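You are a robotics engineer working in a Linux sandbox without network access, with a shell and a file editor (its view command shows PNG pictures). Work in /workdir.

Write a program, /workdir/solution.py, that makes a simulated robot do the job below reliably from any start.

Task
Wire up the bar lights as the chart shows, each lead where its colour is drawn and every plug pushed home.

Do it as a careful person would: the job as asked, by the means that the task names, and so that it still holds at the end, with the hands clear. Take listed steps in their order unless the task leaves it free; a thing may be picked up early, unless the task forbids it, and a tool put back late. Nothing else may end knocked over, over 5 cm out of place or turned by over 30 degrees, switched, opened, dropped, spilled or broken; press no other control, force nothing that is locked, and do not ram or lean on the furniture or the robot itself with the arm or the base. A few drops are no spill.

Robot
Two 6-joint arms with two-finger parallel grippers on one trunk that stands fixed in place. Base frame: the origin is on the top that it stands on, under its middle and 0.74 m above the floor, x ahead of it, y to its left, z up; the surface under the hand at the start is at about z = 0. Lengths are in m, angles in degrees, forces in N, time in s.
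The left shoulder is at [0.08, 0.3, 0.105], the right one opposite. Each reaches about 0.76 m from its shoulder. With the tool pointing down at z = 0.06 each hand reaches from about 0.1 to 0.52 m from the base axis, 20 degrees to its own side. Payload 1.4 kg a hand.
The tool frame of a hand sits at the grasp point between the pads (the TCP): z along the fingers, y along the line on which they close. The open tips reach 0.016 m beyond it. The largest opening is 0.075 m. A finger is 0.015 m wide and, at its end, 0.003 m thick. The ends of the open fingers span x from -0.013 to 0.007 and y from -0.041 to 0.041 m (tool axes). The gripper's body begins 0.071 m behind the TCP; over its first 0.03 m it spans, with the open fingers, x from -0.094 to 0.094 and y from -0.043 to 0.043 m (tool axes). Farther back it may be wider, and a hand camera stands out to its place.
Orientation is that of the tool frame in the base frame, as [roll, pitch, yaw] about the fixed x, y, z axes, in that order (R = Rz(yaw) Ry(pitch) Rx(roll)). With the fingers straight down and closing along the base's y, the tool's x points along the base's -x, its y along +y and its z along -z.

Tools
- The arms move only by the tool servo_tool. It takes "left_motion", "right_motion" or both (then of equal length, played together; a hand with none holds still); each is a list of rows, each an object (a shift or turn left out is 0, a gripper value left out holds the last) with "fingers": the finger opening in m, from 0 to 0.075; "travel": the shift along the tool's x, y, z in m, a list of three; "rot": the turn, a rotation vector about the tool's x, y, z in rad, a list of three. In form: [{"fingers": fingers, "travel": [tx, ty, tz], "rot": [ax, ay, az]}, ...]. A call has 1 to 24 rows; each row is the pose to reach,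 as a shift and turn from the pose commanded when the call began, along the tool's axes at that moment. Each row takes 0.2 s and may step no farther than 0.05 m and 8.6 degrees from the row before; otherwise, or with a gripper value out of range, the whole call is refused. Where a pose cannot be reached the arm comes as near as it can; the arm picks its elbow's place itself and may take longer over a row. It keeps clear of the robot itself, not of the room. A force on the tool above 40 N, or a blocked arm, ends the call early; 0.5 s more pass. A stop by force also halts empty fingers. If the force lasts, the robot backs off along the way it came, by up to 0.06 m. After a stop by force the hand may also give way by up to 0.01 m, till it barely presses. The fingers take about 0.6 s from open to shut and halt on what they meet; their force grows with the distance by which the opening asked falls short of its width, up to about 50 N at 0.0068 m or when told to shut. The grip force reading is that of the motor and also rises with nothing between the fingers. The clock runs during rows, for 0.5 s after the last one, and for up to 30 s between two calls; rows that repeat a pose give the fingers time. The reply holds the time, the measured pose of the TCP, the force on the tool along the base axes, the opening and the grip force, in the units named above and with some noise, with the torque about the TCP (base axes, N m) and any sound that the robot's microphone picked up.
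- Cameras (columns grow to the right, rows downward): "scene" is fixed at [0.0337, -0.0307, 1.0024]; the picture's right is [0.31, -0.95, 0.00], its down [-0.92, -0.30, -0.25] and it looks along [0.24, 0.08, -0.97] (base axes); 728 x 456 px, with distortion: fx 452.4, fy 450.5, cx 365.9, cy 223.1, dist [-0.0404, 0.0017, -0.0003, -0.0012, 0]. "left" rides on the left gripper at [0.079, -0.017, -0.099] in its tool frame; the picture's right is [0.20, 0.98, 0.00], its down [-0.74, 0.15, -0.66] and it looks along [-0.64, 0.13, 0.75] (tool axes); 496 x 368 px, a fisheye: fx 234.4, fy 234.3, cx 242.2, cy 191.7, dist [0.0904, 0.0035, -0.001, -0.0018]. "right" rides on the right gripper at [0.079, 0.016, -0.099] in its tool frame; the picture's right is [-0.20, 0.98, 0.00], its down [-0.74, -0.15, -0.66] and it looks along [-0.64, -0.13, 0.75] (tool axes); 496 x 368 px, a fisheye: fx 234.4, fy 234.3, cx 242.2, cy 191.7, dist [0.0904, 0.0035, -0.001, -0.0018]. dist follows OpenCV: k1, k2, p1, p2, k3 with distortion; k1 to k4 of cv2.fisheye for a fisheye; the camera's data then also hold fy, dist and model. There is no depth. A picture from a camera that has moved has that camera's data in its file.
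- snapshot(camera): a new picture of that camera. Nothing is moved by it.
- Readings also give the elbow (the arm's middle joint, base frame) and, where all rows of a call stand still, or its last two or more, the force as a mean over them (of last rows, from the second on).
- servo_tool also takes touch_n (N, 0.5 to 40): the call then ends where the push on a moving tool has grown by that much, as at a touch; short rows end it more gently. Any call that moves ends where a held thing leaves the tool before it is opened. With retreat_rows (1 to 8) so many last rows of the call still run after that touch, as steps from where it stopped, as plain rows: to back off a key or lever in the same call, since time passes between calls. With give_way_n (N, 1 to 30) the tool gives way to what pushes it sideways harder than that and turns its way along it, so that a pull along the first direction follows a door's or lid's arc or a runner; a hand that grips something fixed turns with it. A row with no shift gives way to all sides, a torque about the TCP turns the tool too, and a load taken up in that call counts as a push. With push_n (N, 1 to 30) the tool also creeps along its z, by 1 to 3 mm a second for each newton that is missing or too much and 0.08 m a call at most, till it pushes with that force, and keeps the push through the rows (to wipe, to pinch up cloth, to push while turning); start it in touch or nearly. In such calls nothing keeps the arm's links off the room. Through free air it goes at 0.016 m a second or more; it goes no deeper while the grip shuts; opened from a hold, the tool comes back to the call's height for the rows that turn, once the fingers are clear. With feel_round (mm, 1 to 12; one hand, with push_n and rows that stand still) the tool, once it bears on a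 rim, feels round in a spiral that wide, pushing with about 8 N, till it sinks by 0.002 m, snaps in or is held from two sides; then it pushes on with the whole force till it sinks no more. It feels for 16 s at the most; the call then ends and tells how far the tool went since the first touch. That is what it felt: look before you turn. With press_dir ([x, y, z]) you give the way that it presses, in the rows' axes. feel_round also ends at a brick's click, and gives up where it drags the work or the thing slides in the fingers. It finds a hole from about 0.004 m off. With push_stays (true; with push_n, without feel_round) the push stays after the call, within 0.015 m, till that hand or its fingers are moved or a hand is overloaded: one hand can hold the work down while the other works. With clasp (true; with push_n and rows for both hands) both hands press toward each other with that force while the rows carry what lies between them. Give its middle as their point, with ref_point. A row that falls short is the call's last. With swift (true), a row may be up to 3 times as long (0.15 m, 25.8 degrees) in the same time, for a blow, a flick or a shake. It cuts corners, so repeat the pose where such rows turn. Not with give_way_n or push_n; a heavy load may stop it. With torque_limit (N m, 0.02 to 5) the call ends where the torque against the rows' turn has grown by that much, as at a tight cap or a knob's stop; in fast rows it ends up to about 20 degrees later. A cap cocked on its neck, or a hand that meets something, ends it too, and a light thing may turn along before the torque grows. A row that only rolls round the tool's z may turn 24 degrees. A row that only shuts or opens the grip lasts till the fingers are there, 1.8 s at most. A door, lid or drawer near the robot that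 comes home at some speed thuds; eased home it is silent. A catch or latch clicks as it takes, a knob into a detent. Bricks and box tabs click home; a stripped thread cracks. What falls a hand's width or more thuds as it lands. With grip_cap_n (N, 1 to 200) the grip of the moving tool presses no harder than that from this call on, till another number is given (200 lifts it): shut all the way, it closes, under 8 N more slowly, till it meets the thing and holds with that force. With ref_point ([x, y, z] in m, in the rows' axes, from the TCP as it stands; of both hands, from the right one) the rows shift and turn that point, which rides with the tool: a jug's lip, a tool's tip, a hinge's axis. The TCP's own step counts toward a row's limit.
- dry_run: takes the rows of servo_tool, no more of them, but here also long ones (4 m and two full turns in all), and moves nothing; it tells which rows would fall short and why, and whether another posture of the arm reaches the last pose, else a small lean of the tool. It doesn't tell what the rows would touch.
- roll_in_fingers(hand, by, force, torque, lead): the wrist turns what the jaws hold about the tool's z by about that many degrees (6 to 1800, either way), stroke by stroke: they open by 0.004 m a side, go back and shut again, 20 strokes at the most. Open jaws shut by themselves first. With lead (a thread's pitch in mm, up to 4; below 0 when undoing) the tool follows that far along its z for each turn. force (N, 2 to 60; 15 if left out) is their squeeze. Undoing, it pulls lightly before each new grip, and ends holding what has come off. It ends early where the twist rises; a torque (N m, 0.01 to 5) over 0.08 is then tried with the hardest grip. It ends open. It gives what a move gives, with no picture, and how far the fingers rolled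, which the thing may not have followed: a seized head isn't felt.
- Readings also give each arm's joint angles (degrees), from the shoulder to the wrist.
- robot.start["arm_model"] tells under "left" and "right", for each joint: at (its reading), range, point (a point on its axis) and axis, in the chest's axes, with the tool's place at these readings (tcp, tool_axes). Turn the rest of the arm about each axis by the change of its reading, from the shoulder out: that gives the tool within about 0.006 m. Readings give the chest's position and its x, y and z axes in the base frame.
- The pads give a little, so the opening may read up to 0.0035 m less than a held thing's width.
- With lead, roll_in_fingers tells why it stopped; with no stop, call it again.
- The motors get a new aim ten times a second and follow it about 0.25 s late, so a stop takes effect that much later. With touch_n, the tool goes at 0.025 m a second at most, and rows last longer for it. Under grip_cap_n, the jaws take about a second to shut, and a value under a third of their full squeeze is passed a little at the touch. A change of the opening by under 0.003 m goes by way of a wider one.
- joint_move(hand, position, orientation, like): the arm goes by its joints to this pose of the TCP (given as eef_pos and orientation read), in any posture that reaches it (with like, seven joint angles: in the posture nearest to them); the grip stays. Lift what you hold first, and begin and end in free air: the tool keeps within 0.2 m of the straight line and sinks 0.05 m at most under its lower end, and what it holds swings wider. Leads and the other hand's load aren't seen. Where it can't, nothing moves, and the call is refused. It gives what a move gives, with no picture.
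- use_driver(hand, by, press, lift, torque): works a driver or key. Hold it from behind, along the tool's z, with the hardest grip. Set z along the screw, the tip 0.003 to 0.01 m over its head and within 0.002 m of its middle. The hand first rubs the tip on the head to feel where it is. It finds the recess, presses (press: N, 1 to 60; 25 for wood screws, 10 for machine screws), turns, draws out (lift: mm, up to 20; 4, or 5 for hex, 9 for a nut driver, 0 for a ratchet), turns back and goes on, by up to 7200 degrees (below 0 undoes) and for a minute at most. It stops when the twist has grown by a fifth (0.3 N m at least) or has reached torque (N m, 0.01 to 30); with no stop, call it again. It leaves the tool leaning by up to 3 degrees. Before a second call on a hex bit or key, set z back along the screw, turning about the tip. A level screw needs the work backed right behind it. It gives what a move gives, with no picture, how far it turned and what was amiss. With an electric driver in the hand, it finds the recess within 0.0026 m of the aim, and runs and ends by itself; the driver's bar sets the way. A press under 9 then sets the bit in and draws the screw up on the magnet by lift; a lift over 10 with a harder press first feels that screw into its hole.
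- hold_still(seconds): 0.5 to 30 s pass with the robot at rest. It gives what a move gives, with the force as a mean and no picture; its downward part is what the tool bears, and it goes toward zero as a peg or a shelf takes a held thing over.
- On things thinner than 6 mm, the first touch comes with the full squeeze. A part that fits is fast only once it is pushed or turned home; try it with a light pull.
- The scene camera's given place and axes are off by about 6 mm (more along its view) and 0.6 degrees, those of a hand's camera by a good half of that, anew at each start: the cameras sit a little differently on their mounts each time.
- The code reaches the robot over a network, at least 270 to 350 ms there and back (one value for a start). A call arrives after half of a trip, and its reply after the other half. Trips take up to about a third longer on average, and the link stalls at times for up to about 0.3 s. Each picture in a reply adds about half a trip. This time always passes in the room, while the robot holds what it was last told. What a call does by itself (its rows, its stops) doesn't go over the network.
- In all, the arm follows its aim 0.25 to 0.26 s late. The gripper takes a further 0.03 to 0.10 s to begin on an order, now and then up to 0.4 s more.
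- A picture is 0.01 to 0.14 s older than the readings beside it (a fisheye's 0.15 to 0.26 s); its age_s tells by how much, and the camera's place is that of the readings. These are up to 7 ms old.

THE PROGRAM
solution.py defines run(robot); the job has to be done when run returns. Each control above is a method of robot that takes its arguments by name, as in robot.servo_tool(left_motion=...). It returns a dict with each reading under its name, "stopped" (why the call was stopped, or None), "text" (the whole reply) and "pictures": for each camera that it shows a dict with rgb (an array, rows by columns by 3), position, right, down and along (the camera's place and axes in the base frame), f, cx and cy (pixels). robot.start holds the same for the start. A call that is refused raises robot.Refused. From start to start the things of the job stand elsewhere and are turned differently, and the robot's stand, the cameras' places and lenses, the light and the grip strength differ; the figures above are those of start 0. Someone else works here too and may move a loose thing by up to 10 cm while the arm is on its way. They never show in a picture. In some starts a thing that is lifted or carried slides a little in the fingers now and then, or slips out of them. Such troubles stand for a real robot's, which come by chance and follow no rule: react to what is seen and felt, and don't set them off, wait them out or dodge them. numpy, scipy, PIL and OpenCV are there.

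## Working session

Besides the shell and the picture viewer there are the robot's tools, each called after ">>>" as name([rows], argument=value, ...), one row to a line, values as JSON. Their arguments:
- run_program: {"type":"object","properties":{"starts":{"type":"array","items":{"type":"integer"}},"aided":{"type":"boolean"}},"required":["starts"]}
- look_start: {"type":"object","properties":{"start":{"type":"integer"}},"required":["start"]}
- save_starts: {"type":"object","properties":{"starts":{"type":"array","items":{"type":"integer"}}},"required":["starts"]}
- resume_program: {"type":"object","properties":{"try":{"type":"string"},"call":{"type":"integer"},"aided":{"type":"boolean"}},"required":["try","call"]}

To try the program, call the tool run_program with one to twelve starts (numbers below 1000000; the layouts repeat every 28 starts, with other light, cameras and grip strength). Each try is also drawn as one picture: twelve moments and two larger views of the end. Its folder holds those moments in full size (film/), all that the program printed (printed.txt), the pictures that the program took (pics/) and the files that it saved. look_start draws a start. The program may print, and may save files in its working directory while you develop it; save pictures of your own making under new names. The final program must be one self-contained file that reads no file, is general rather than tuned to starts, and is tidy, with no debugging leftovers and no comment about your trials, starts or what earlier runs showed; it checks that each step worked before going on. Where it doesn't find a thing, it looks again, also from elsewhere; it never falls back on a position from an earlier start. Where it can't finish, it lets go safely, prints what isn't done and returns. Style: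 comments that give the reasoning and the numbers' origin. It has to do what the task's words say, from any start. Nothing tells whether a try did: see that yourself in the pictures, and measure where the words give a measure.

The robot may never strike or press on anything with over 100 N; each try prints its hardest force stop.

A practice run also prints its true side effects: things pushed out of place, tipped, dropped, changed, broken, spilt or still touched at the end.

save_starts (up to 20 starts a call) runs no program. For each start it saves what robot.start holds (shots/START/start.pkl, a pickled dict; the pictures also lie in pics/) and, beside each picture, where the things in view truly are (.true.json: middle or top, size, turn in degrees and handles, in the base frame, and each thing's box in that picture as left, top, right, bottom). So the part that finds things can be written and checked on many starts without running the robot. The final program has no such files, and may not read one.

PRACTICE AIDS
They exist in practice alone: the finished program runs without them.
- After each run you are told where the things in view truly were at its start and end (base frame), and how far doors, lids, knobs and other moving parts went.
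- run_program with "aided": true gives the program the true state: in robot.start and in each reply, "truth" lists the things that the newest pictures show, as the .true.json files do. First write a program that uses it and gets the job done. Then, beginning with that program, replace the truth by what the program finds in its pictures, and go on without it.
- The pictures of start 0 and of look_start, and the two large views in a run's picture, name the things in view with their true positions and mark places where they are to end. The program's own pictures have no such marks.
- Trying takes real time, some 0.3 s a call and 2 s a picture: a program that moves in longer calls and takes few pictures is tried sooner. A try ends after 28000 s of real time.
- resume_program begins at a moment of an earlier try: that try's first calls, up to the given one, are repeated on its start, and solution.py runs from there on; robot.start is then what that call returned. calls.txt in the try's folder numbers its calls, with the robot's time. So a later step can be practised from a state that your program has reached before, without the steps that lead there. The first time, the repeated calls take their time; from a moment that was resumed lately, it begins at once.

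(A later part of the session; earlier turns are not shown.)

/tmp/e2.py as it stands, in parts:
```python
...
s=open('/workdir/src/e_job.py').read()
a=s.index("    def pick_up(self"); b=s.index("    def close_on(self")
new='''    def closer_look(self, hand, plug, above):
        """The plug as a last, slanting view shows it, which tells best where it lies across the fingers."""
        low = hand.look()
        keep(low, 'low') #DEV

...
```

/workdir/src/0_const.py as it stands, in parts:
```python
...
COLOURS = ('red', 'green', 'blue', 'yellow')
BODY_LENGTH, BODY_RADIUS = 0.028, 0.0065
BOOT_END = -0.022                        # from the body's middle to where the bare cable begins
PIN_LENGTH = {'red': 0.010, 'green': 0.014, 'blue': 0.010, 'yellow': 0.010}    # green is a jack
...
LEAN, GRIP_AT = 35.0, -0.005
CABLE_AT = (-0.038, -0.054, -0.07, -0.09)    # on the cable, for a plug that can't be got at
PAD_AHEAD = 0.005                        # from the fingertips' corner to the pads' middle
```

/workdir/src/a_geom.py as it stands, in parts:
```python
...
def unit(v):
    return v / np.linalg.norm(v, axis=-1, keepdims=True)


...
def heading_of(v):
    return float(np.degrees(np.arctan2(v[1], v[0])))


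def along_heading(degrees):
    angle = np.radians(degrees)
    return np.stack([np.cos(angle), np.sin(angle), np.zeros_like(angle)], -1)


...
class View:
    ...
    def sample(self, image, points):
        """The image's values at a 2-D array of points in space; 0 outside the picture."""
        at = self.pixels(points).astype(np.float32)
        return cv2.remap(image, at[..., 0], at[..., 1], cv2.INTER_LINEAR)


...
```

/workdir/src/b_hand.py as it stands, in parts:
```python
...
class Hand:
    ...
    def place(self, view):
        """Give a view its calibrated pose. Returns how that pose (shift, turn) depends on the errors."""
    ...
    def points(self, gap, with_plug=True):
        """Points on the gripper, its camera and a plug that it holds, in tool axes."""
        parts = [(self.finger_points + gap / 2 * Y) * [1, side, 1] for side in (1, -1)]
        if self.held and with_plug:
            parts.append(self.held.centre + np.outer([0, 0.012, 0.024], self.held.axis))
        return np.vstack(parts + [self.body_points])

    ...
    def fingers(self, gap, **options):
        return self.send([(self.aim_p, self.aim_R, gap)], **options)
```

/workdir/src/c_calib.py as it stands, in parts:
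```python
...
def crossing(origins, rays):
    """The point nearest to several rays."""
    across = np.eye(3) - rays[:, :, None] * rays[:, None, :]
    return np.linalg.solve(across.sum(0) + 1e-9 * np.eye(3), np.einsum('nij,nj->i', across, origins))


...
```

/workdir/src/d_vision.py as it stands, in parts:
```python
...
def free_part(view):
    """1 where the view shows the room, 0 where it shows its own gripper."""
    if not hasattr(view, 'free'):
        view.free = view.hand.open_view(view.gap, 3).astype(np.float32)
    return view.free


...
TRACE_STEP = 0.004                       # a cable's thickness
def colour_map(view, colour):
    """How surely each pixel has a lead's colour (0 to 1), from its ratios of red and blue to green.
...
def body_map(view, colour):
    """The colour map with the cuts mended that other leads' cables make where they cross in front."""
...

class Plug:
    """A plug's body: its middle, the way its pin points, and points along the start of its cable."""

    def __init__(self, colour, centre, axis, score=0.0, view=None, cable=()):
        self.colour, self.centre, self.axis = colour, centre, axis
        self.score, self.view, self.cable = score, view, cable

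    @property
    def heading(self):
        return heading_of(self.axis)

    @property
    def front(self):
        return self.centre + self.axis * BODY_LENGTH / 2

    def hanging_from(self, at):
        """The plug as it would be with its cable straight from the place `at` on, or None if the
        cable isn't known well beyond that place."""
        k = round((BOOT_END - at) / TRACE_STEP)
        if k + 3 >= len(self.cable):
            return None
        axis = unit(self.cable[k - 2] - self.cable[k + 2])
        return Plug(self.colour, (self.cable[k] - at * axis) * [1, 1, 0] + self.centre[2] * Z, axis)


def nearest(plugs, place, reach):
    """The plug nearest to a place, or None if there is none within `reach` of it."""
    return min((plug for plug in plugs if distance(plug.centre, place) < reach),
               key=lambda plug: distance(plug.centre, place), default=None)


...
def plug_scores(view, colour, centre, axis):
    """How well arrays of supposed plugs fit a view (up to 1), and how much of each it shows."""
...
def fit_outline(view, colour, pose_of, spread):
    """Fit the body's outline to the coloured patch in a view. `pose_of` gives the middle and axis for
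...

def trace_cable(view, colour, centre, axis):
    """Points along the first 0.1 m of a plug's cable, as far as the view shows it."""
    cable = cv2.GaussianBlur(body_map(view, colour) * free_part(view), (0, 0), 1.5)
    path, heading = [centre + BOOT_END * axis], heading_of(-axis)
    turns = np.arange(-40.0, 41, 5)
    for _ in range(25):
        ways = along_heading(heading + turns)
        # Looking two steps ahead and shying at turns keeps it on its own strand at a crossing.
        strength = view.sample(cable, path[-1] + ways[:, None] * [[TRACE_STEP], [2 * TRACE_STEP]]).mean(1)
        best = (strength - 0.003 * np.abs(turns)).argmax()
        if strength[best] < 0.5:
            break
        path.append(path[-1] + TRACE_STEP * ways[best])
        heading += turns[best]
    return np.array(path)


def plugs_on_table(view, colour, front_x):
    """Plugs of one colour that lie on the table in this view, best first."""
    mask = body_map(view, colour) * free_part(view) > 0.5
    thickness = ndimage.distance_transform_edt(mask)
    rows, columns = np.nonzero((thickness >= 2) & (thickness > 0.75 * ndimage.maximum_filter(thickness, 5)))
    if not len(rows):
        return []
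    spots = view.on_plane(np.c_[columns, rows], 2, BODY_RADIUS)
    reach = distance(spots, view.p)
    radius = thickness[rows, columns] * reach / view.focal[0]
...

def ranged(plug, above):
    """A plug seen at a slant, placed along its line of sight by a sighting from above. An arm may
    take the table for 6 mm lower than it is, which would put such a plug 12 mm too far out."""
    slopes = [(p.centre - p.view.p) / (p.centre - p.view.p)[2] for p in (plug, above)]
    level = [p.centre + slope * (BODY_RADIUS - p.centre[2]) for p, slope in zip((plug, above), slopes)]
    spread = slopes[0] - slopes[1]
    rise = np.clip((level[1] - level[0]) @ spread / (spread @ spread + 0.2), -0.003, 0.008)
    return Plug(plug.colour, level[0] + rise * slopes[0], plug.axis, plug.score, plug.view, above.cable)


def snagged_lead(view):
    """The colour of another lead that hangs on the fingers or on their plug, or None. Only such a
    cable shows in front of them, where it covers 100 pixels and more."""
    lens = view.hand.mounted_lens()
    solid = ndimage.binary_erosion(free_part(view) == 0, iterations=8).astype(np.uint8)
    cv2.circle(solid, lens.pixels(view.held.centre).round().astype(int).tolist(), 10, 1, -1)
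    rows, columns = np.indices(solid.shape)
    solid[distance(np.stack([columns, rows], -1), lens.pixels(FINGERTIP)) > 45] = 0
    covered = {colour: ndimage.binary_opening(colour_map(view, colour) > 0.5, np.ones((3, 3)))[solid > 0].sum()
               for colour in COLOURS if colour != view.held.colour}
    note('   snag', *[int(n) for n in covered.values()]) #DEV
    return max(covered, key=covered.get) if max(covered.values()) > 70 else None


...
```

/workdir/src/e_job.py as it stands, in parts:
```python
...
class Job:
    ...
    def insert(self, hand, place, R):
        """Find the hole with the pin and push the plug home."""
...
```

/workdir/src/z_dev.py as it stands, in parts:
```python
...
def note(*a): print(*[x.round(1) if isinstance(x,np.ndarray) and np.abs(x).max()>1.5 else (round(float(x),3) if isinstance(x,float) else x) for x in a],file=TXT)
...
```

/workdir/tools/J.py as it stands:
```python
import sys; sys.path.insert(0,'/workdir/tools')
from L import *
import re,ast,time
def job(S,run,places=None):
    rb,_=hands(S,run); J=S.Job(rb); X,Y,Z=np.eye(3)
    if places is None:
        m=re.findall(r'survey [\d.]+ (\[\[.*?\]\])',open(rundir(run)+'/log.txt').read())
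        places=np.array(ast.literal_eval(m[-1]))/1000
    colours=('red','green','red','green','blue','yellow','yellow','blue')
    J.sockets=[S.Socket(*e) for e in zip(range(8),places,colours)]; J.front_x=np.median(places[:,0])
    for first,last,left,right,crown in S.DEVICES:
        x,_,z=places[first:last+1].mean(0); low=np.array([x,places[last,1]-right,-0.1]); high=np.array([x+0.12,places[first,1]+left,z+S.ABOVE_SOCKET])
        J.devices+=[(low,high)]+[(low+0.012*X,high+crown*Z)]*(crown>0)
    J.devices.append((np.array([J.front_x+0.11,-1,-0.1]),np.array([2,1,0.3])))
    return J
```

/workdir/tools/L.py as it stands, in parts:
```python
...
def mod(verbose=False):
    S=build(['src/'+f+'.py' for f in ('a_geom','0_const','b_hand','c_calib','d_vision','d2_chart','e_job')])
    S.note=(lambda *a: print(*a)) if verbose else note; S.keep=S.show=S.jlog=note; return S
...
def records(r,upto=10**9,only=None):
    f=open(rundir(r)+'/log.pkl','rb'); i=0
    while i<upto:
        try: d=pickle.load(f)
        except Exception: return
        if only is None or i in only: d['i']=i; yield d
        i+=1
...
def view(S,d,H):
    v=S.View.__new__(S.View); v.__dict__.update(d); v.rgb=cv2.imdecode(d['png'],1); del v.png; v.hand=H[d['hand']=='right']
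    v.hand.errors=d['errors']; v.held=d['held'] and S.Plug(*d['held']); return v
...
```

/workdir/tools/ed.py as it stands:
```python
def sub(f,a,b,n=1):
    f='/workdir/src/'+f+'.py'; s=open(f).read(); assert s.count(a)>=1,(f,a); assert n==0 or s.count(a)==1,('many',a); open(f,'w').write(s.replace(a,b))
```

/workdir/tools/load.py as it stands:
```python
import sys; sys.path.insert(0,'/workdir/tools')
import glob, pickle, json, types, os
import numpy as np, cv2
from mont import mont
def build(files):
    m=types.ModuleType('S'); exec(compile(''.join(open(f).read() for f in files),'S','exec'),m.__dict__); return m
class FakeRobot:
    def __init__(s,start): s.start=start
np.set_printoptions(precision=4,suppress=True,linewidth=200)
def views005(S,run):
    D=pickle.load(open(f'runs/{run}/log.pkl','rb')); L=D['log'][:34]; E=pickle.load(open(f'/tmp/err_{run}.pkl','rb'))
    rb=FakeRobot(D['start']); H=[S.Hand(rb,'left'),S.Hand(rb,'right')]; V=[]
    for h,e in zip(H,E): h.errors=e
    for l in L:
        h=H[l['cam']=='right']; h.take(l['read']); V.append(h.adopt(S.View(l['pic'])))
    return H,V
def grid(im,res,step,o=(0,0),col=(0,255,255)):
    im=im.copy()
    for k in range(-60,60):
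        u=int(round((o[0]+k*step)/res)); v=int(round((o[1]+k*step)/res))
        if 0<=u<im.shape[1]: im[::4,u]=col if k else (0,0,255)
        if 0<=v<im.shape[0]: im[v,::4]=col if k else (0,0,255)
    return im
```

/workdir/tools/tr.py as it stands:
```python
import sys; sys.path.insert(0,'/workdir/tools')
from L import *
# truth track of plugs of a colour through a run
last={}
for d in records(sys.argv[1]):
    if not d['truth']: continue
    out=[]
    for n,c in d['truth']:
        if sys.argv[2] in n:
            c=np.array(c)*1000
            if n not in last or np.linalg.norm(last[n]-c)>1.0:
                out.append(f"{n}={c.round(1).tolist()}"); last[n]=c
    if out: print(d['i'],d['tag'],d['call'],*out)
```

```bash
cd /workdir; python3 tools/L.py 017_start10 f 49 50 51 52 53 54 55 56 90 91 92 93 94 95 96 97 122 123 124 125; cp v/a.png v/b.png; grep -n "view 5[2-6]\|view 9[3-7]\|snag \|pop" runs/017_start10/log.txt | cut -c1-100 | head -40; python3 tools/tr.py 017_start10 blue | awk '$1>48' | cut -c1-110 | awk '{k=$4$5$6$7$8$9$10$11} k!=l{print} {l=k}' | head -30
```

```text
42:   snag 0 0 0
82:   snag 0 0 0
122:   snag 0 0 0
168:   snag 0 0 0
194:   snag 0 0 0
224:  [view 52 r low c=172] [ 274.4 -140.6   37.5]
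232:  [view 53 r look c=176] [ 272.8 -138.6   80.7]
234:   snag 0 15 7
235:      ** call 177 311.3 ['heard: pop']
237:  [view 54 r look c=181] [ 363.3 -385.9   85.8]
239:  [view 55 l look c=184] [429.  265.9 115.6]
243:  [view 56 l look c=186] [429.5  32.6 115.6]
274:   snag 0 0 0
300:   snag 0 0 0
347:   snag 0 0 0
387:   snag 0 11 0
428:   snag 0 0 0
458:  [view 93 r low c=322] [ 344.7 -333.6   35.5]
466:  [view 94 r look c=326] [ 339.6 -331.7   71.9]
468:   snag 0 0 0
469:      ** call 327 575.6 ['heard: pop']
471:  [view 95 r look c=331] [360.  -90.2  84. ]
473:  [view 96 l look c=334] [427.7 263.  116.4]
477:  [view 97 l look c=336] [428.8 147.3 115.3]
527:   snag 0 0 45
553:   snag 0 0 116
580:   snag 0 0 0
49 look 165 blue plug=[241.0, -156.0, 7.0] blue plug=[265.0, -133.0, 7.0]
53 look 176 blue plug=[237.0, -157.0, 7.0] blue plug=[263.0, -126.0, 67.0]
54 look 181 blue plug=[238.0, -157.0, 7.0] blue plug=[399.0, -390.0, 10.0]
55 look 184 blue plug=[238.0, -158.0, 7.0] blue plug=[403.0, -381.0, 10.0]
62 look 202 blue plug=[238.0, -158.0, 7.0] blue plug=[404.0, -378.0, 10.0]
63 look 204 blue plug=[238.0, -158.0, 7.0] blue plug=[404.0, -371.0, 10.0]
64 look 209 blue plug=[237.0, -158.0, 7.0] blue plug=[404.0, -370.0, 10.0]
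68 look 219 blue plug=[238.0, -158.0, 7.0] blue plug=[404.0, -371.0, 10.0]
69 look 221 blue plug=[237.0, -158.0, 7.0] blue plug=[388.0, -360.0, 10.0]
70 look 234 blue plug=[233.0, -142.0, 7.0] blue plug=[357.0, -324.0, 10.0]
88 look 301 blue plug=[231.0, -143.0, 65.0] blue plug=[357.0, -323.0, 10.0]
89 look 303 blue plug=[403.0, -389.0, 75.0] blue plug=[363.0, -334.0, 8.0]
90 look 316 blue plug=[436.0, -350.0, 39.0] blue plug=[361.0, -335.0, 7.0]
94 look 326 blue plug=[436.0, -350.0, 41.0] blue plug=[356.0, -335.0, 62.0]
95 look 331 blue plug=[398.0, -218.0, 45.0] blue plug=[387.0, -94.0, 12.0]
107 look 360 blue plug=[377.0, -187.0, 105.0] blue plug=[392.0, -96.0, 12.0]
108 look 362 blue plug=[322.0, -130.0, 104.0] blue plug=[392.0, -95.0, 12.0]
109 look 367 blue plug=[325.0, -139.0, 8.0] blue plug=[390.0, -95.0, 12.0]
113 look 377 blue plug=[322.0, -142.0, 65.0] blue plug=[390.0, -95.0, 12.0]
114 look 379 blue plug=[328.0, -82.0, 68.0] blue plug=[390.0, -95.0, 12.0]
115 look 384 blue plug=[332.0, -79.0, 8.0] blue plug=[398.0, -93.0, 12.0]
119 look 394 blue plug=[330.0, -81.0, 65.0] blue plug=[398.0, -94.0, 12.0]
120 look 396 blue plug=[399.0, -87.0, 74.0] blue plug=[398.0, -94.0, 12.0]
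121 look 398 blue plug=[401.0, -120.0, 72.0] blue plug=[398.0, -94.0, 12.0]
122 look 400 blue plug=[401.0, 13.0, 74.0] blue plug=[400.0, -95.0, 12.0]
123 look 413 blue plug=[434.0, -46.0, 41.0] blue plug=[400.0, -95.0, 12.0]
126 look 423 blue plug=[434.0, -46.0, 41.0] blue plug=[400.0, -96.0, 12.0]
```

View /workdir/v/b.png

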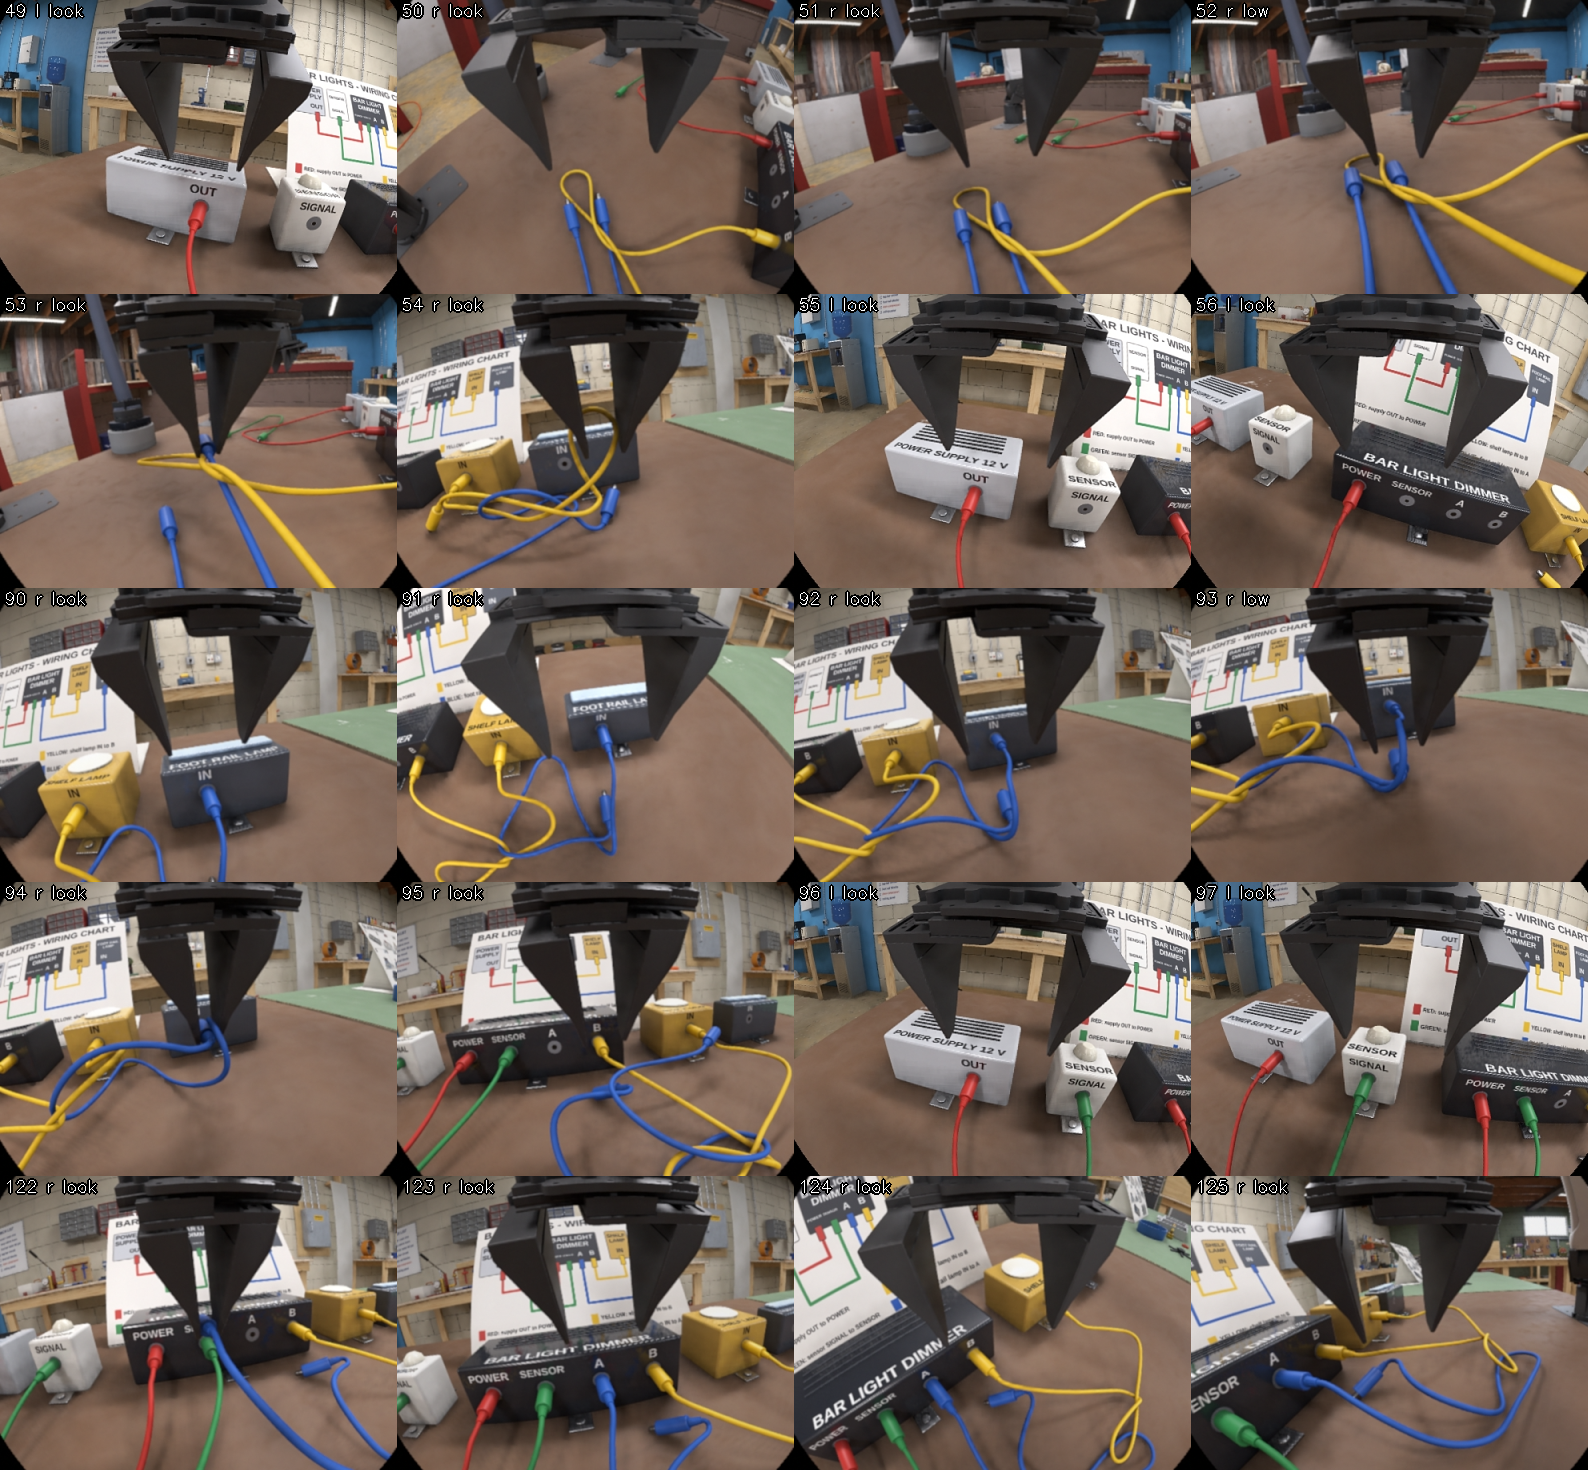

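```bash
cd /workdir; awk '/socket 7 from the left \(yellow\) try 0/,/try 4/' runs/017_start8/log.txt | grep -v "loose\|look c" | cut -c1-150 | head -50; python3 tools/L.py 017_start8 m 53 54 55 56 57 58 59 60 63 67 69 71; cp v/a.png v/b.png
```

```text
== socket 7 from the left (yellow) try 0 plug [0.338 0.151 0.006] -58.199 
  grip left [-0.008, 35.0, 0.0, 18.0, 0.021] 0.7
  grip left [-0.005, 35.0, 0.0, 0.0, 0.03] 3.2
  grip left [-0.005, 35.0, 0.0, 0.0, 0.03] 3.0
  grip left [-0.005, 35.0, 0.0, 0.0, 0.03] 3.0
  low     t=285.7 c=166 p=[273.3  95.8  35.6] lag=[ 0.2  0.4 -2.2] F=[-0.8  0.3  1.1] gap=0.0298
  [view 55 l low c=167] [273.5  97.   34.9]
   low fit [0.292 0.528] 0.357 0.867
  down    t=288.5 c=168 p=[273.5  94.   27.8] lag=[ -4.9   8.2 -18.8] F=[-1.6  3.6 12. ] gap=0.0301
   tip [274.5  89.6  11.2] off [-0.3 -2.6 10.2]
!! SETBACK the fingers landed on something
== socket 7 from the left (yellow) try 1 plug [0.278 0.077 0.006] -77.984 
  grip left [-0.008, 35.0, 0.0, 0.0, 0.03] 3.15
  grip left [-0.008, 35.0, 0.0, 0.0, 0.03] 3.15
  grip left [-0.008, 35.0, 0.0, 0.0, 0.03] 3.15
  low     t=303.4 c=176 p=[274.   96.5  36. ] lag=[ 0.5  0.6 -2.4] F=[-0.9  0.   1.1] gap=0.0301
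  [view 59 l low c=177] [274.   97.5  35.2]
   low fit [-0.367  0.86 ] 0.4 0.867
  down    t=306.3 c=178 p=[272.9  95.6  25.4] lag=[ -3.5   7.4 -16.4] F=[-3.   3.4  8.5] gap=0.03
   tip [273.7  91.3   8.8] off [-1.3 -1.6  7.8]
!! SETBACK the fingers landed on something
== socket 7 from the left (yellow) try 2 plug [0.278 0.077 0.006] -78.26 
  grip left [-0.005, 35.0, 12.0, 0.0, 0.03] 3.49
  grip left [-0.005, 35.0, 12.0, 0.0, 0.03] 3.49
  grip left [-0.005, 35.0, 12.0, 0.0, 0.03] 3.49
  low     t=321.0 c=186 p=[269.4  91.7  39.7] lag=[ 0.3  1.  -2.8] F=[0.4 0.6 2.4] gap=0.0298
  [view 63 l low c=187] [270.   93.4  38.5]
   low fit [-0.696  0.995] 0.457 0.867
  down    t=324.0 c=188 p=[275.5  89.7  30.1] lag=[ -8.8  10.7 -20.4] F=[-3.4  3.9 10.6] gap=0.0298
   tip [280.  86.  14.] off [ 2.8 -3.6  9.4]
!! SETBACK the fingers landed on something
== socket 7 from the left (yellow) try 3 plug [0.282 0.075 0.006] -78.998 
  grip left [-0.008, 35.0, 12.0, 0.0, 0.03] 3.64
  grip left [-0.008, 35.0, 12.0, 0.0, 0.03] 3.64
  grip left [-0.008, 35.0, 12.0, 0.0, 0.03] 3.64
  low     t=338.7 c=196 p=[272.7  92.2  38.5] lag=[ 0.3  0.9 -1.5] F=[-2.4  1.9 -0.1] gap=0.0299
  [view 67 l low c=197] [273.3  93.9  37.4]
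   low fit [-0.6  1.6] 0.646 0.9
  down    t=341.8 c=198 p=[276.9  91.9  26.1] lag=[ -7.    8.6 -15. ] F=[-0.1 -0.4  6.9] gap=0.0298
   tip [281.2  88.4   9.9] off [ 0.8 -1.7  5.5]
  shut    t=345.1 c=200 p=[276.2  92.   23.1] lag=[ -6.    8.6 -13.7] F=[-1.9  1.2  6. ] gap=0.0
!! SETBACK the fingers didn't close on the plug alone
      ** call 201 346.9 ["left hand out of reach, approached as far as the arm can: row 1 (row 1: the arm can't take that pose from this posture; shor
== socket 7 from the left (yellow) try 4 plug [0.293 0.069 0.006] -77.023 
```

View /workdir/v/b.png

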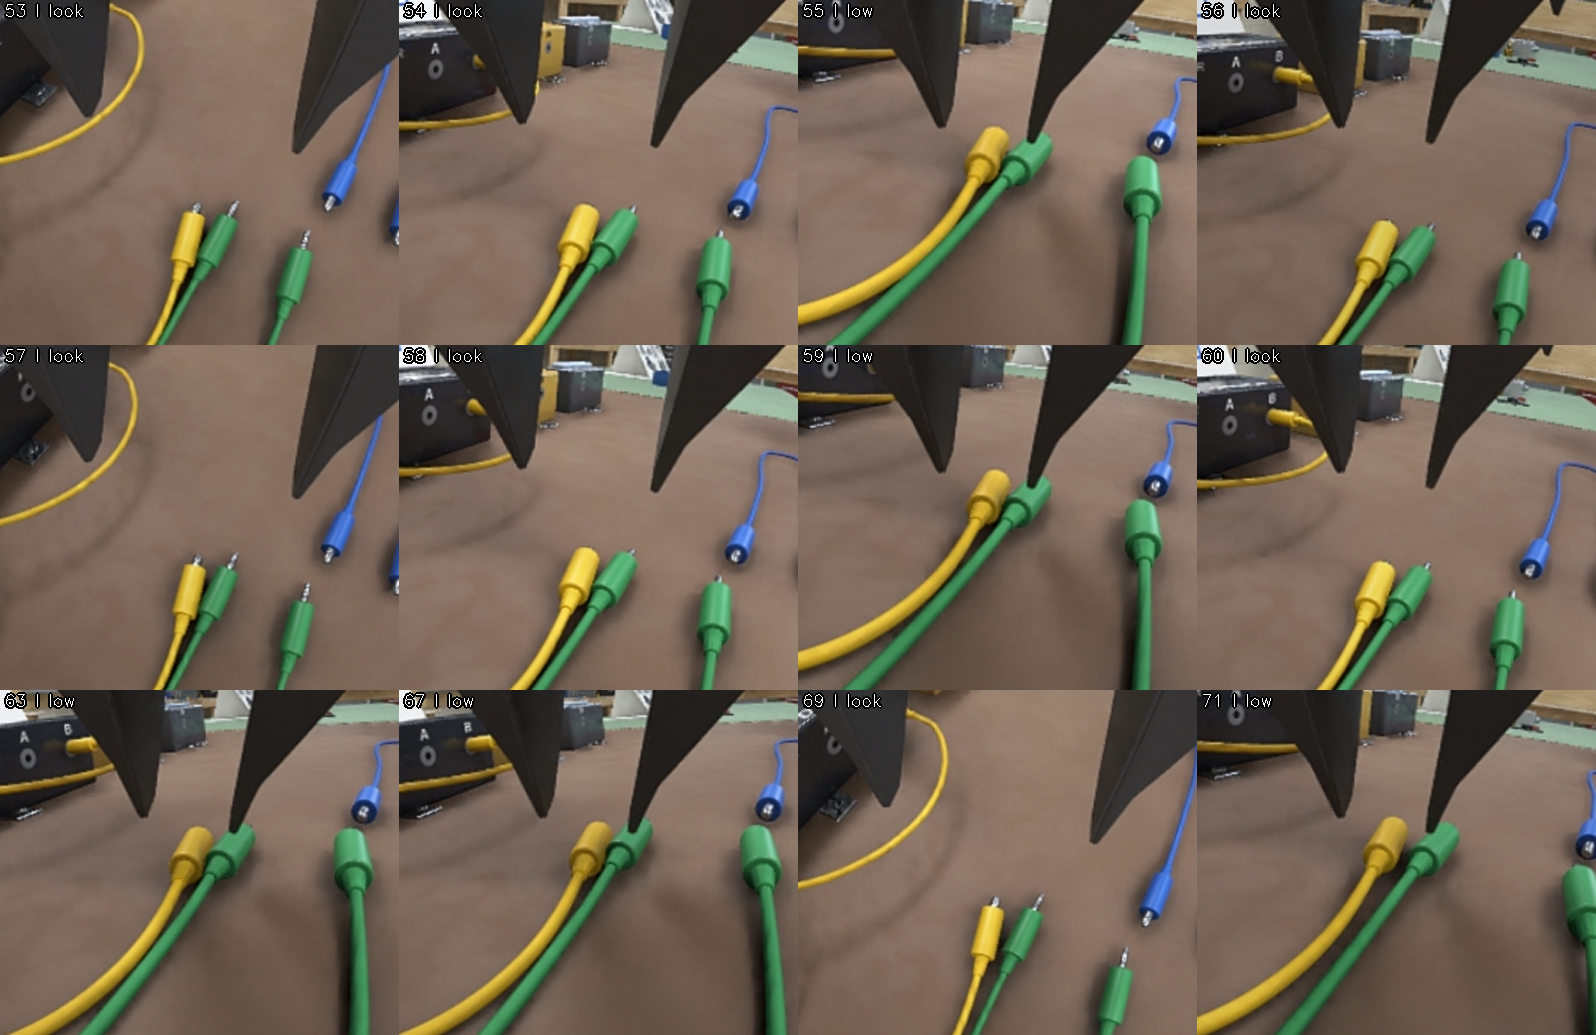

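```bash
cd /workdir; mkdir -p old/src_017; cp src/* old/src_017/; cat > /tmp/e3.py <<'EOF'
from ed import sub
def between(f,a,b,new):
    f='/workdir/src/'+f+'.py'; s=open(f).read(); i=s.index(a); j=s.index(b,i); open(f,'w').write(s[:i]+new+s[j:])
sub('0_const',"CABLE_AT = (-0.038, -0.054, -0.07, -0.09)    # on the cable, for a plug that can't be got at\n","CABLE_AT = (-0.038, -0.054, -0.07, -0.09, -0.114, -0.142)    # for a plug that can't be got at\n")
sub('0_const',"BODY_LENGTH, BODY_RADIUS = 0.028, 0.0065\n","BODY_LENGTH, BODY_RADIUS, PIN_RADIUS = 0.028, 0.0065, 0.0027\n")
sub('a_geom',"def along_heading(degrees):\n    angle = np.radians(degrees)\n    return np.stack([np.cos(angle), np.sin(angle), np.zeros_like(angle)], -1)",
'''def along_heading(degrees, dip=0.0):
    angle, dip = np.broadcast_arrays(np.radians(degrees), np.radians(dip))
    return np.stack([np.cos(angle) * np.cos(dip), np.sin(angle) * np.cos(dip), -np.sin(dip)], -1)''')
between('d_vision','class Plug:','def nearest(plugs','''# The start of a plug's cable: points on it, TRACE_STEP apart, and the places along the lead (counted
# forward from the body's middle) where another strand lies over it.
Cable = collections.namedtuple('Cable', 'path covered')
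NO_CABLE = Cable(np.empty((0, 3)), np.empty(0))


def resting_height(dip):
    """How high a plug's middle lies when its springy cable holds the tail up by `dip` degrees. It
    rests on its front rim, or on its pin."""
    cos, sin = np.cos(np.radians(dip)), np.abs(np.sin(np.radians(dip)))
    return BODY_LENGTH / 2 * sin + np.maximum(BODY_RADIUS * cos, PIN_RADIUS * cos + PIN_LENGTH['red'] * sin)


class Plug:
    """A plug's body: its middle and the way its pin points."""

    def __init__(self, colour, centre, axis, score=0.0, view=None, cable=NO_CABLE):
        self.colour, self.centre, self.axis = colour, centre, axis
        self.score, self.view, self.cable = score, view, cable

    @property
    def heading(self):
        return heading_of(self.axis)

    @property
    def dip(self):
        return float(np.degrees(np.arcsin(-self.axis[2])))

    @property
    def front(self):
        return self.centre + self.axis * BODY_LENGTH / 2

    @property
    def floor(self):
        """The height of the table under it."""
        return self.centre[2] - resting_height(self.dip)

    def covered_behind(self, at):
        """Whether a strand lies over the lead so close behind a place that it would be lifted with
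        it and hang on the fingers."""
        return bool((np.abs(self.cable.covered - (at - 0.028)) < 0.032).any())

    def hanging_from(self, at):
        """The plug as it would be with its cable straight from the place `at` on, or None if the
        cable isn't known well beyond that place."""
        path, k = self.cable.path, round((BOOT_END - at) / TRACE_STEP)
        if k + 3 >= len(path):
            return None
        axis = unit(path[k - 2] - path[k + 2])
        return Plug(self.colour, (path[k] - at * axis) * [1, 1, 0] + (self.floor + BODY_RADIUS) * Z, axis)


''')
between('d_vision','def trace_cable(','def plugs_on_table','''def trace_cable(view, colour, centre, axis):
    """The first 0.18 m of a plug's cable, as far as the view shows it."""
    strand = cv2.GaussianBlur(body_map(view, colour) * free_part(view), (0, 0), 1.5)
    path, heading = [centre + BOOT_END * axis], heading_of(-axis)
    turns = np.arange(-40.0, 41, 5)
    for _ in range(45):
        ways = along_heading(heading + turns)
        # Looking two steps ahead and shying at turns keeps it on its own strand at a crossing.
        strength = view.sample(strand, path[-1] + ways[:, None] * [[TRACE_STEP], [2 * TRACE_STEP]]).mean(1)
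        best = (strength - 0.003 * np.abs(turns)).argmax()
        if strength[best] < 0.5:
            break
        path.append(path[-1] + TRACE_STEP * ways[best])
        heading += turns[best]
    # Another lead that lies on top shows its colour on this one's middle line. The lead's own other
    # end shows on both sides of it, and having been moved last it is likely to be on top.
    known = np.r_[BODY_LENGTH / 2, BOOT_END - TRACE_STEP * np.arange(len(path))]
    places = np.arange(known[0], known[-1], -0.002)
    line = np.array([np.interp(-places, -known, part) for part in np.transpose([centre + known[0] * axis] + path)]).T
    aside = 0.01 * np.cross(Z, unit(np.gradient(line, axis=0)))
    others = np.max([view.sample(colour_map(view, other), line[None])[0] for other in COLOURS if other != colour], 0)
    beside = ndimage.maximum_filter1d(view.sample(colour_map(view, colour), np.array([line + aside, line - aside])), 9)
    return Cable(np.array(path), places[(others > 0.6) | (beside.min(0) > 0.6)])


''')
between('d_vision','def ranged(','def snagged_lead','''def seen_closer(view, plug, above):
    """A plug as a near, slanting view shows it, or None where that doesn't. Such a view tells best
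    where it lies across the fingers, and by how short it looks, whether its tail is raised. `above`
    is the same plug seen from overhead."""
    steep = (above.centre - above.view.p) / (above.centre - above.view.p)[2]
    dips, along, across = (a.ravel() for a in np.meshgrid(
        np.arange(0.0, 33, 8), np.arange(-0.012, 0.0121, 0.002), np.arange(-0.006, 0.0061, 0.002)))
    ahead = along_heading(plug.heading)
    centres = (above.centre + np.outer(resting_height(dips) + plug.floor - above.centre[2], steep)
               + np.outer(along, ahead) + np.outer(across, np.cross(Z, ahead)))
    scores, shown = plug_scores(view, plug.colour, centres, along_heading(plug.heading, dips))
    best = (scores - 0.002 * dips).argmax()
    if scores[best] < 0.45 or shown[best] < 0.6:
        return None

    def pose_of(d):
        return centres[best] + [d[0], d[1], 0], along_heading(plug.heading + d[2], dips[best] + d[3])

    params, share = fit_outline(view, plug.colour, pose_of, [0.003, 0.003, 3, 5 if dips[best] else 0.01])
    note('   closer', round(scores[best], 2), dips[best], params[:2] * 1000, params[2:], share) #DEV
    if share < 0.3:
        return None
    # The two lines of sight cross at the plug's height. An arm may take the table for 6 mm lower than
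    # it is, which by the slanting view alone would put the plug 12 mm too far out.
    centre, axis = pose_of(params)
    slanting = (centre - view.p) / (centre - view.p)[2]
    height, spread = resting_height(dips[best] + params[3]), slanting - steep
    centre = centre + slanting * (height - centre[2])
    apart = above.centre + steep * (height - above.centre[2]) - centre
    rise = np.clip(apart @ spread / (spread @ spread + 0.2), -0.003, 0.008)
    return Plug(plug.colour, centre + rise * slanting, axis, plug.score, view, above.cable)


''')
EOF
PYTHONPATH=tools python3 /tmp/e3.py && cat > tools/dip.py <<'EOF'
import sys; sys.path.insert(0,'/workdir/tools')
from J import *
S=mod()
for run in sys.argv[1:]:
    J=job(S,run); last=[]; out=[]
    for d in records(run):
        last=(last+[d])[-5:]
        if d['tag']!='low': continue
        vs=[view(S,e,J.hands) for e in last if e['hand']==d['hand']]
        low=vs[-1]; tip=low.tool_p+low.tool_R@S.FINGERTIP
        n,c=min(d['truth'],key=lambda t:np.linalg.norm(np.array(t[1])[:2]-tip[:2])); col=n.split()[0]; c=np.array(c)
        if np.linalg.norm((c-tip)[:2])>0.03: continue
        ov=[v for v in vs if v.tool_p[2]>0.105]
        if not ov: continue
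        ab=S.nearest(S.plugs_on_table(ov[-1],col,J.front_x),c,0.02)
        if ab is None: continue
        h=S.seen_closer(vs[-2],ab,ab); l=S.seen_closer(low,h or ab,ab)
        cov=ab.cable.covered; cov=f' cov{cov.max()*1000:.0f}..{cov.min()*1000:.0f}' if len(cov) else ''
        out.append(f"{d['i']}{col[0]} z{c[2]*1000:.0f}:"+'/'.join('-' if p is None else f'{p.dip:.0f}({p.floor*1000:.0f})' for p in (h,l))+cov)
    print(run,' | '.join(out))
EOF
python3 tools/dip.py 017_start{2,5,7,8,10,22} 016_start{0,1,4,9,11,19}
```

```text
017_start2 20y z7:0(0)/0(2) | 26y z7:-0(1)/-0(2) | 32y z7:-0(3)/-0(2) | 38r z7:0(-1)/4(0) | 44r z7:0(0)/3(1) | 50r z7:-0(2)/0(2) | 56b z7:-0(1)/0(2) cov-74..-74 | 62b z7:-0(2)/0(2) | 68g z7:-0(3)/0(2) | 77g z7:-0(2)/0(2) | 83g z7:-0(2)/-0(3) | 89g z7:-0(3)/0(3)
017_start5 20y z7:-0(1)/-0(1) | 26y z7:-0(1)/0(1) cov-66..-68 | 33r z7:-0(1)/0(0) | 41r z7:-0(1)/0(3) cov-42..-62 | 47r z7:-0(3)/0(3) cov-26..-30 | 53b z7:-0(4)/0(4) | 62b z7:-0(4)/0(3) | 68g z7:-0(4)/0(4) | 74g z7:-0(3)/0(4)
017_start7 38r z7:0(-1)/0(-1) | 44y z7:-0(0)/0(0) | 50y z7:-0(-0)/-0(-0) cov-18..-24 | 56y z10:14(2)/16(2) | 64y z10:10(2)/13(2) | 71r z7:0(1)/0(0) | 77r z7:0(1)/0(0) | 88g z7:-0(2)/0(2) | 94g z7:-0(1)/0(2) | 101b z7:0(-0)/0(-0) | 107b z7:0(-0)/0(1)
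017_start8 21r z7:-0(-2)/-0(-3) | 27r z7:0(1)/0(1) | 33r z7:0(-3)/0(-1) | 46y z8:7(2)/9(1) | 55y z6:-0(2)/0(1) | 59y z6:-0(2)/0(2) | 63y z6:-0(2)/0(1) | 67y z6:-0(2)/0(1) | 71y z6:-0(1)/0(1) | 77g z7:0(2)/0(1) | 85g z7:-0(2)/0(3) | 93b z7:-0(3)/0(3) | 99b z7:-0(3)/-0(4)
017_start10 20y z6:-0(-1)/-0(1) | 26y z7:-0(1)/-0(1) cov-64..-76 | 32r z7:0(-0)/0(0) | 40r z7:0(0)/0(0) | 46r z7:-0(3)/-0(6) | 52b z7:4(3)/15(3) | 61y z7:-0(1)/-0(1) | 67y z6:-0(1)/-0(1) | 75g z7:-0(2)/0(2) | 81g z7:-0(2)/0(3) | 87b z7:0(3)/0(2) | 93b z7:-0(-0)/0(-0) cov-66..-72 | 112b z8:0(0)/0(1) | 118b z8:0(0)/7(1) cov-38..-54
017_start22 20y z7:-0(-1)/-0(-1) | 26y z7:-0(3)/-0(4) | 32y z7:-0(-0)/-0(1) | 39r z7:0(2)/9(2) cov-62..-66 | 45r z7:4(1)/0(1) cov-16..-20 | 51r z7:-0(3)/0(2) | 62g z7:0(3)/0(2) | 68g z7:-0(3)/0(2) | 74b z7:-0(3)/0(3) | 80b z7:-0(3)/0(3)
016_start0 20y z7:-0(1)/-0(-0) | 26y z7:-0(1)/-0(1) | 32r z7:-0(-1)/12(2) cov-28..-32 | 38r z7:0(0)/0(1) cov-150..-154 | 46r z6:0(2)/0(1) cov-80..-84 | 52r z8:0(2)/10(1) | 58r z8:-0(3)/0(3) | 64g z7:-0(3)/0(3) | 77g z7:-0(2)/0(0) | 83b z7:14(4)/12(4) cov-22..-22 | 89b z7:-0(3)/0(1) cov-4..-40 | 95b z7:31(2)/31(2) cov-16..-20 | 101b z7:26(1)/27(1) cov-16..-18 | 107b z7:0(2)/0(2) cov-14..-14 | 111b z6:0(1)/0(2) | 119b z7:-0(4)/0(3)
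016_start1 20r z7:-0(1)/0(-0) | 26r z7:-0(2)/0(2) | 32r z7:-0(3)/0(3) | 39r z7:0(0)/0(-0) | 45r z7:-0(5)/0(4) | 72g z7:-0(2)/0(3) | 76g z7:-0(3)/0(3) | 82g z7:-0(4)/0(4) | 90b z7:-0(4)/0(4) | 96b z7:-0(6)/0(6) | 103y z7:-0(0)/-0(0) | 109y z7:-0(4)/0(4) | 116y z8:-0(2)/-0(3) cov-46..-48
016_start4 20y z7:-0(-0)/-0(-0) | 26r z7:-0(2)/-0(1) | 33y z7:-0(5)/0(3) cov-128..-134 | 39y z7:-0(2)/-0(2) | 45b z7:-0(3)/0(2) | 51r z7:0(-2)/-0(-1) | 68b z7:0(1)/0(1) | 74g z7:-0(3)/0(2) | 80g z7:-0(3)/0(3) | 88r z7:0(3)/0(2) cov-116..-120 | 94r z7:0(1)/0(2) | 100r z6:-0(4)/0(3) | 109r z8:11(0)/0(6) cov14..-10
016_start9 20r z7:0(-0)/-0(-0) | 26r z7:0(2)/0(2) | 32r z7:0(2)/0(0) | 38r z7:-0(3)/0(3) | 44y z7:-0(1)/-0(2) | 50y z7:-0(4)/-0(3) | 57y z13:-0(8)/0(8) | 63y z7:-0(4)/0(4) | 69g z7:0(2)/0(1) | 75g z7:-0(1)/0(2) cov-44..-48 | 93b z7:-0(7)/0(6) | 103b z7:-0(4)/0(4)
016_start11 38r z7:0(1)/0(1) | 44y z7:0(3)/-0(-3) | 50y z7:-0(4)/0(3) | 56y z12:30(-1)/22(2) | 68y z11:27(1)/20(3) | 76y z12:26(2)/22(5) | 80y z10:19(3)/18(4) | 86r z7:22(3)/14(0) | 113r z6:-0(2)/-0(2) cov-16..-28 | 119r z7:0(3)/0(2) | 125y z7:-0(2)/0(2) cov-14..-44 | 131y z8:0(1)/12(-1) cov14..10 | 137y z7:-0(1)/0(2) cov10..8 | 152b z7:-0(0)/-0(2) | 158b z6:-0(2)/-0(3) | 164g z7:-0(4)/0(4) | 171g z7:-0(5)/0(5) | 177b z7:-0(5)/12(5) cov-28..-34
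016_start19 20r z7:-0(3)/0(3) | 26r z7:-0(2)/-0(3) | 36y z7:-0(2)/-0(2) | 68g z7:-0(4)/0(4) | 74g z7:-0(5)/0(5) | 85y z7:-0(3)/-0(2) | 93b z7:-0(8)/0(8) | 99b z7:-0(7)/0(7)
```

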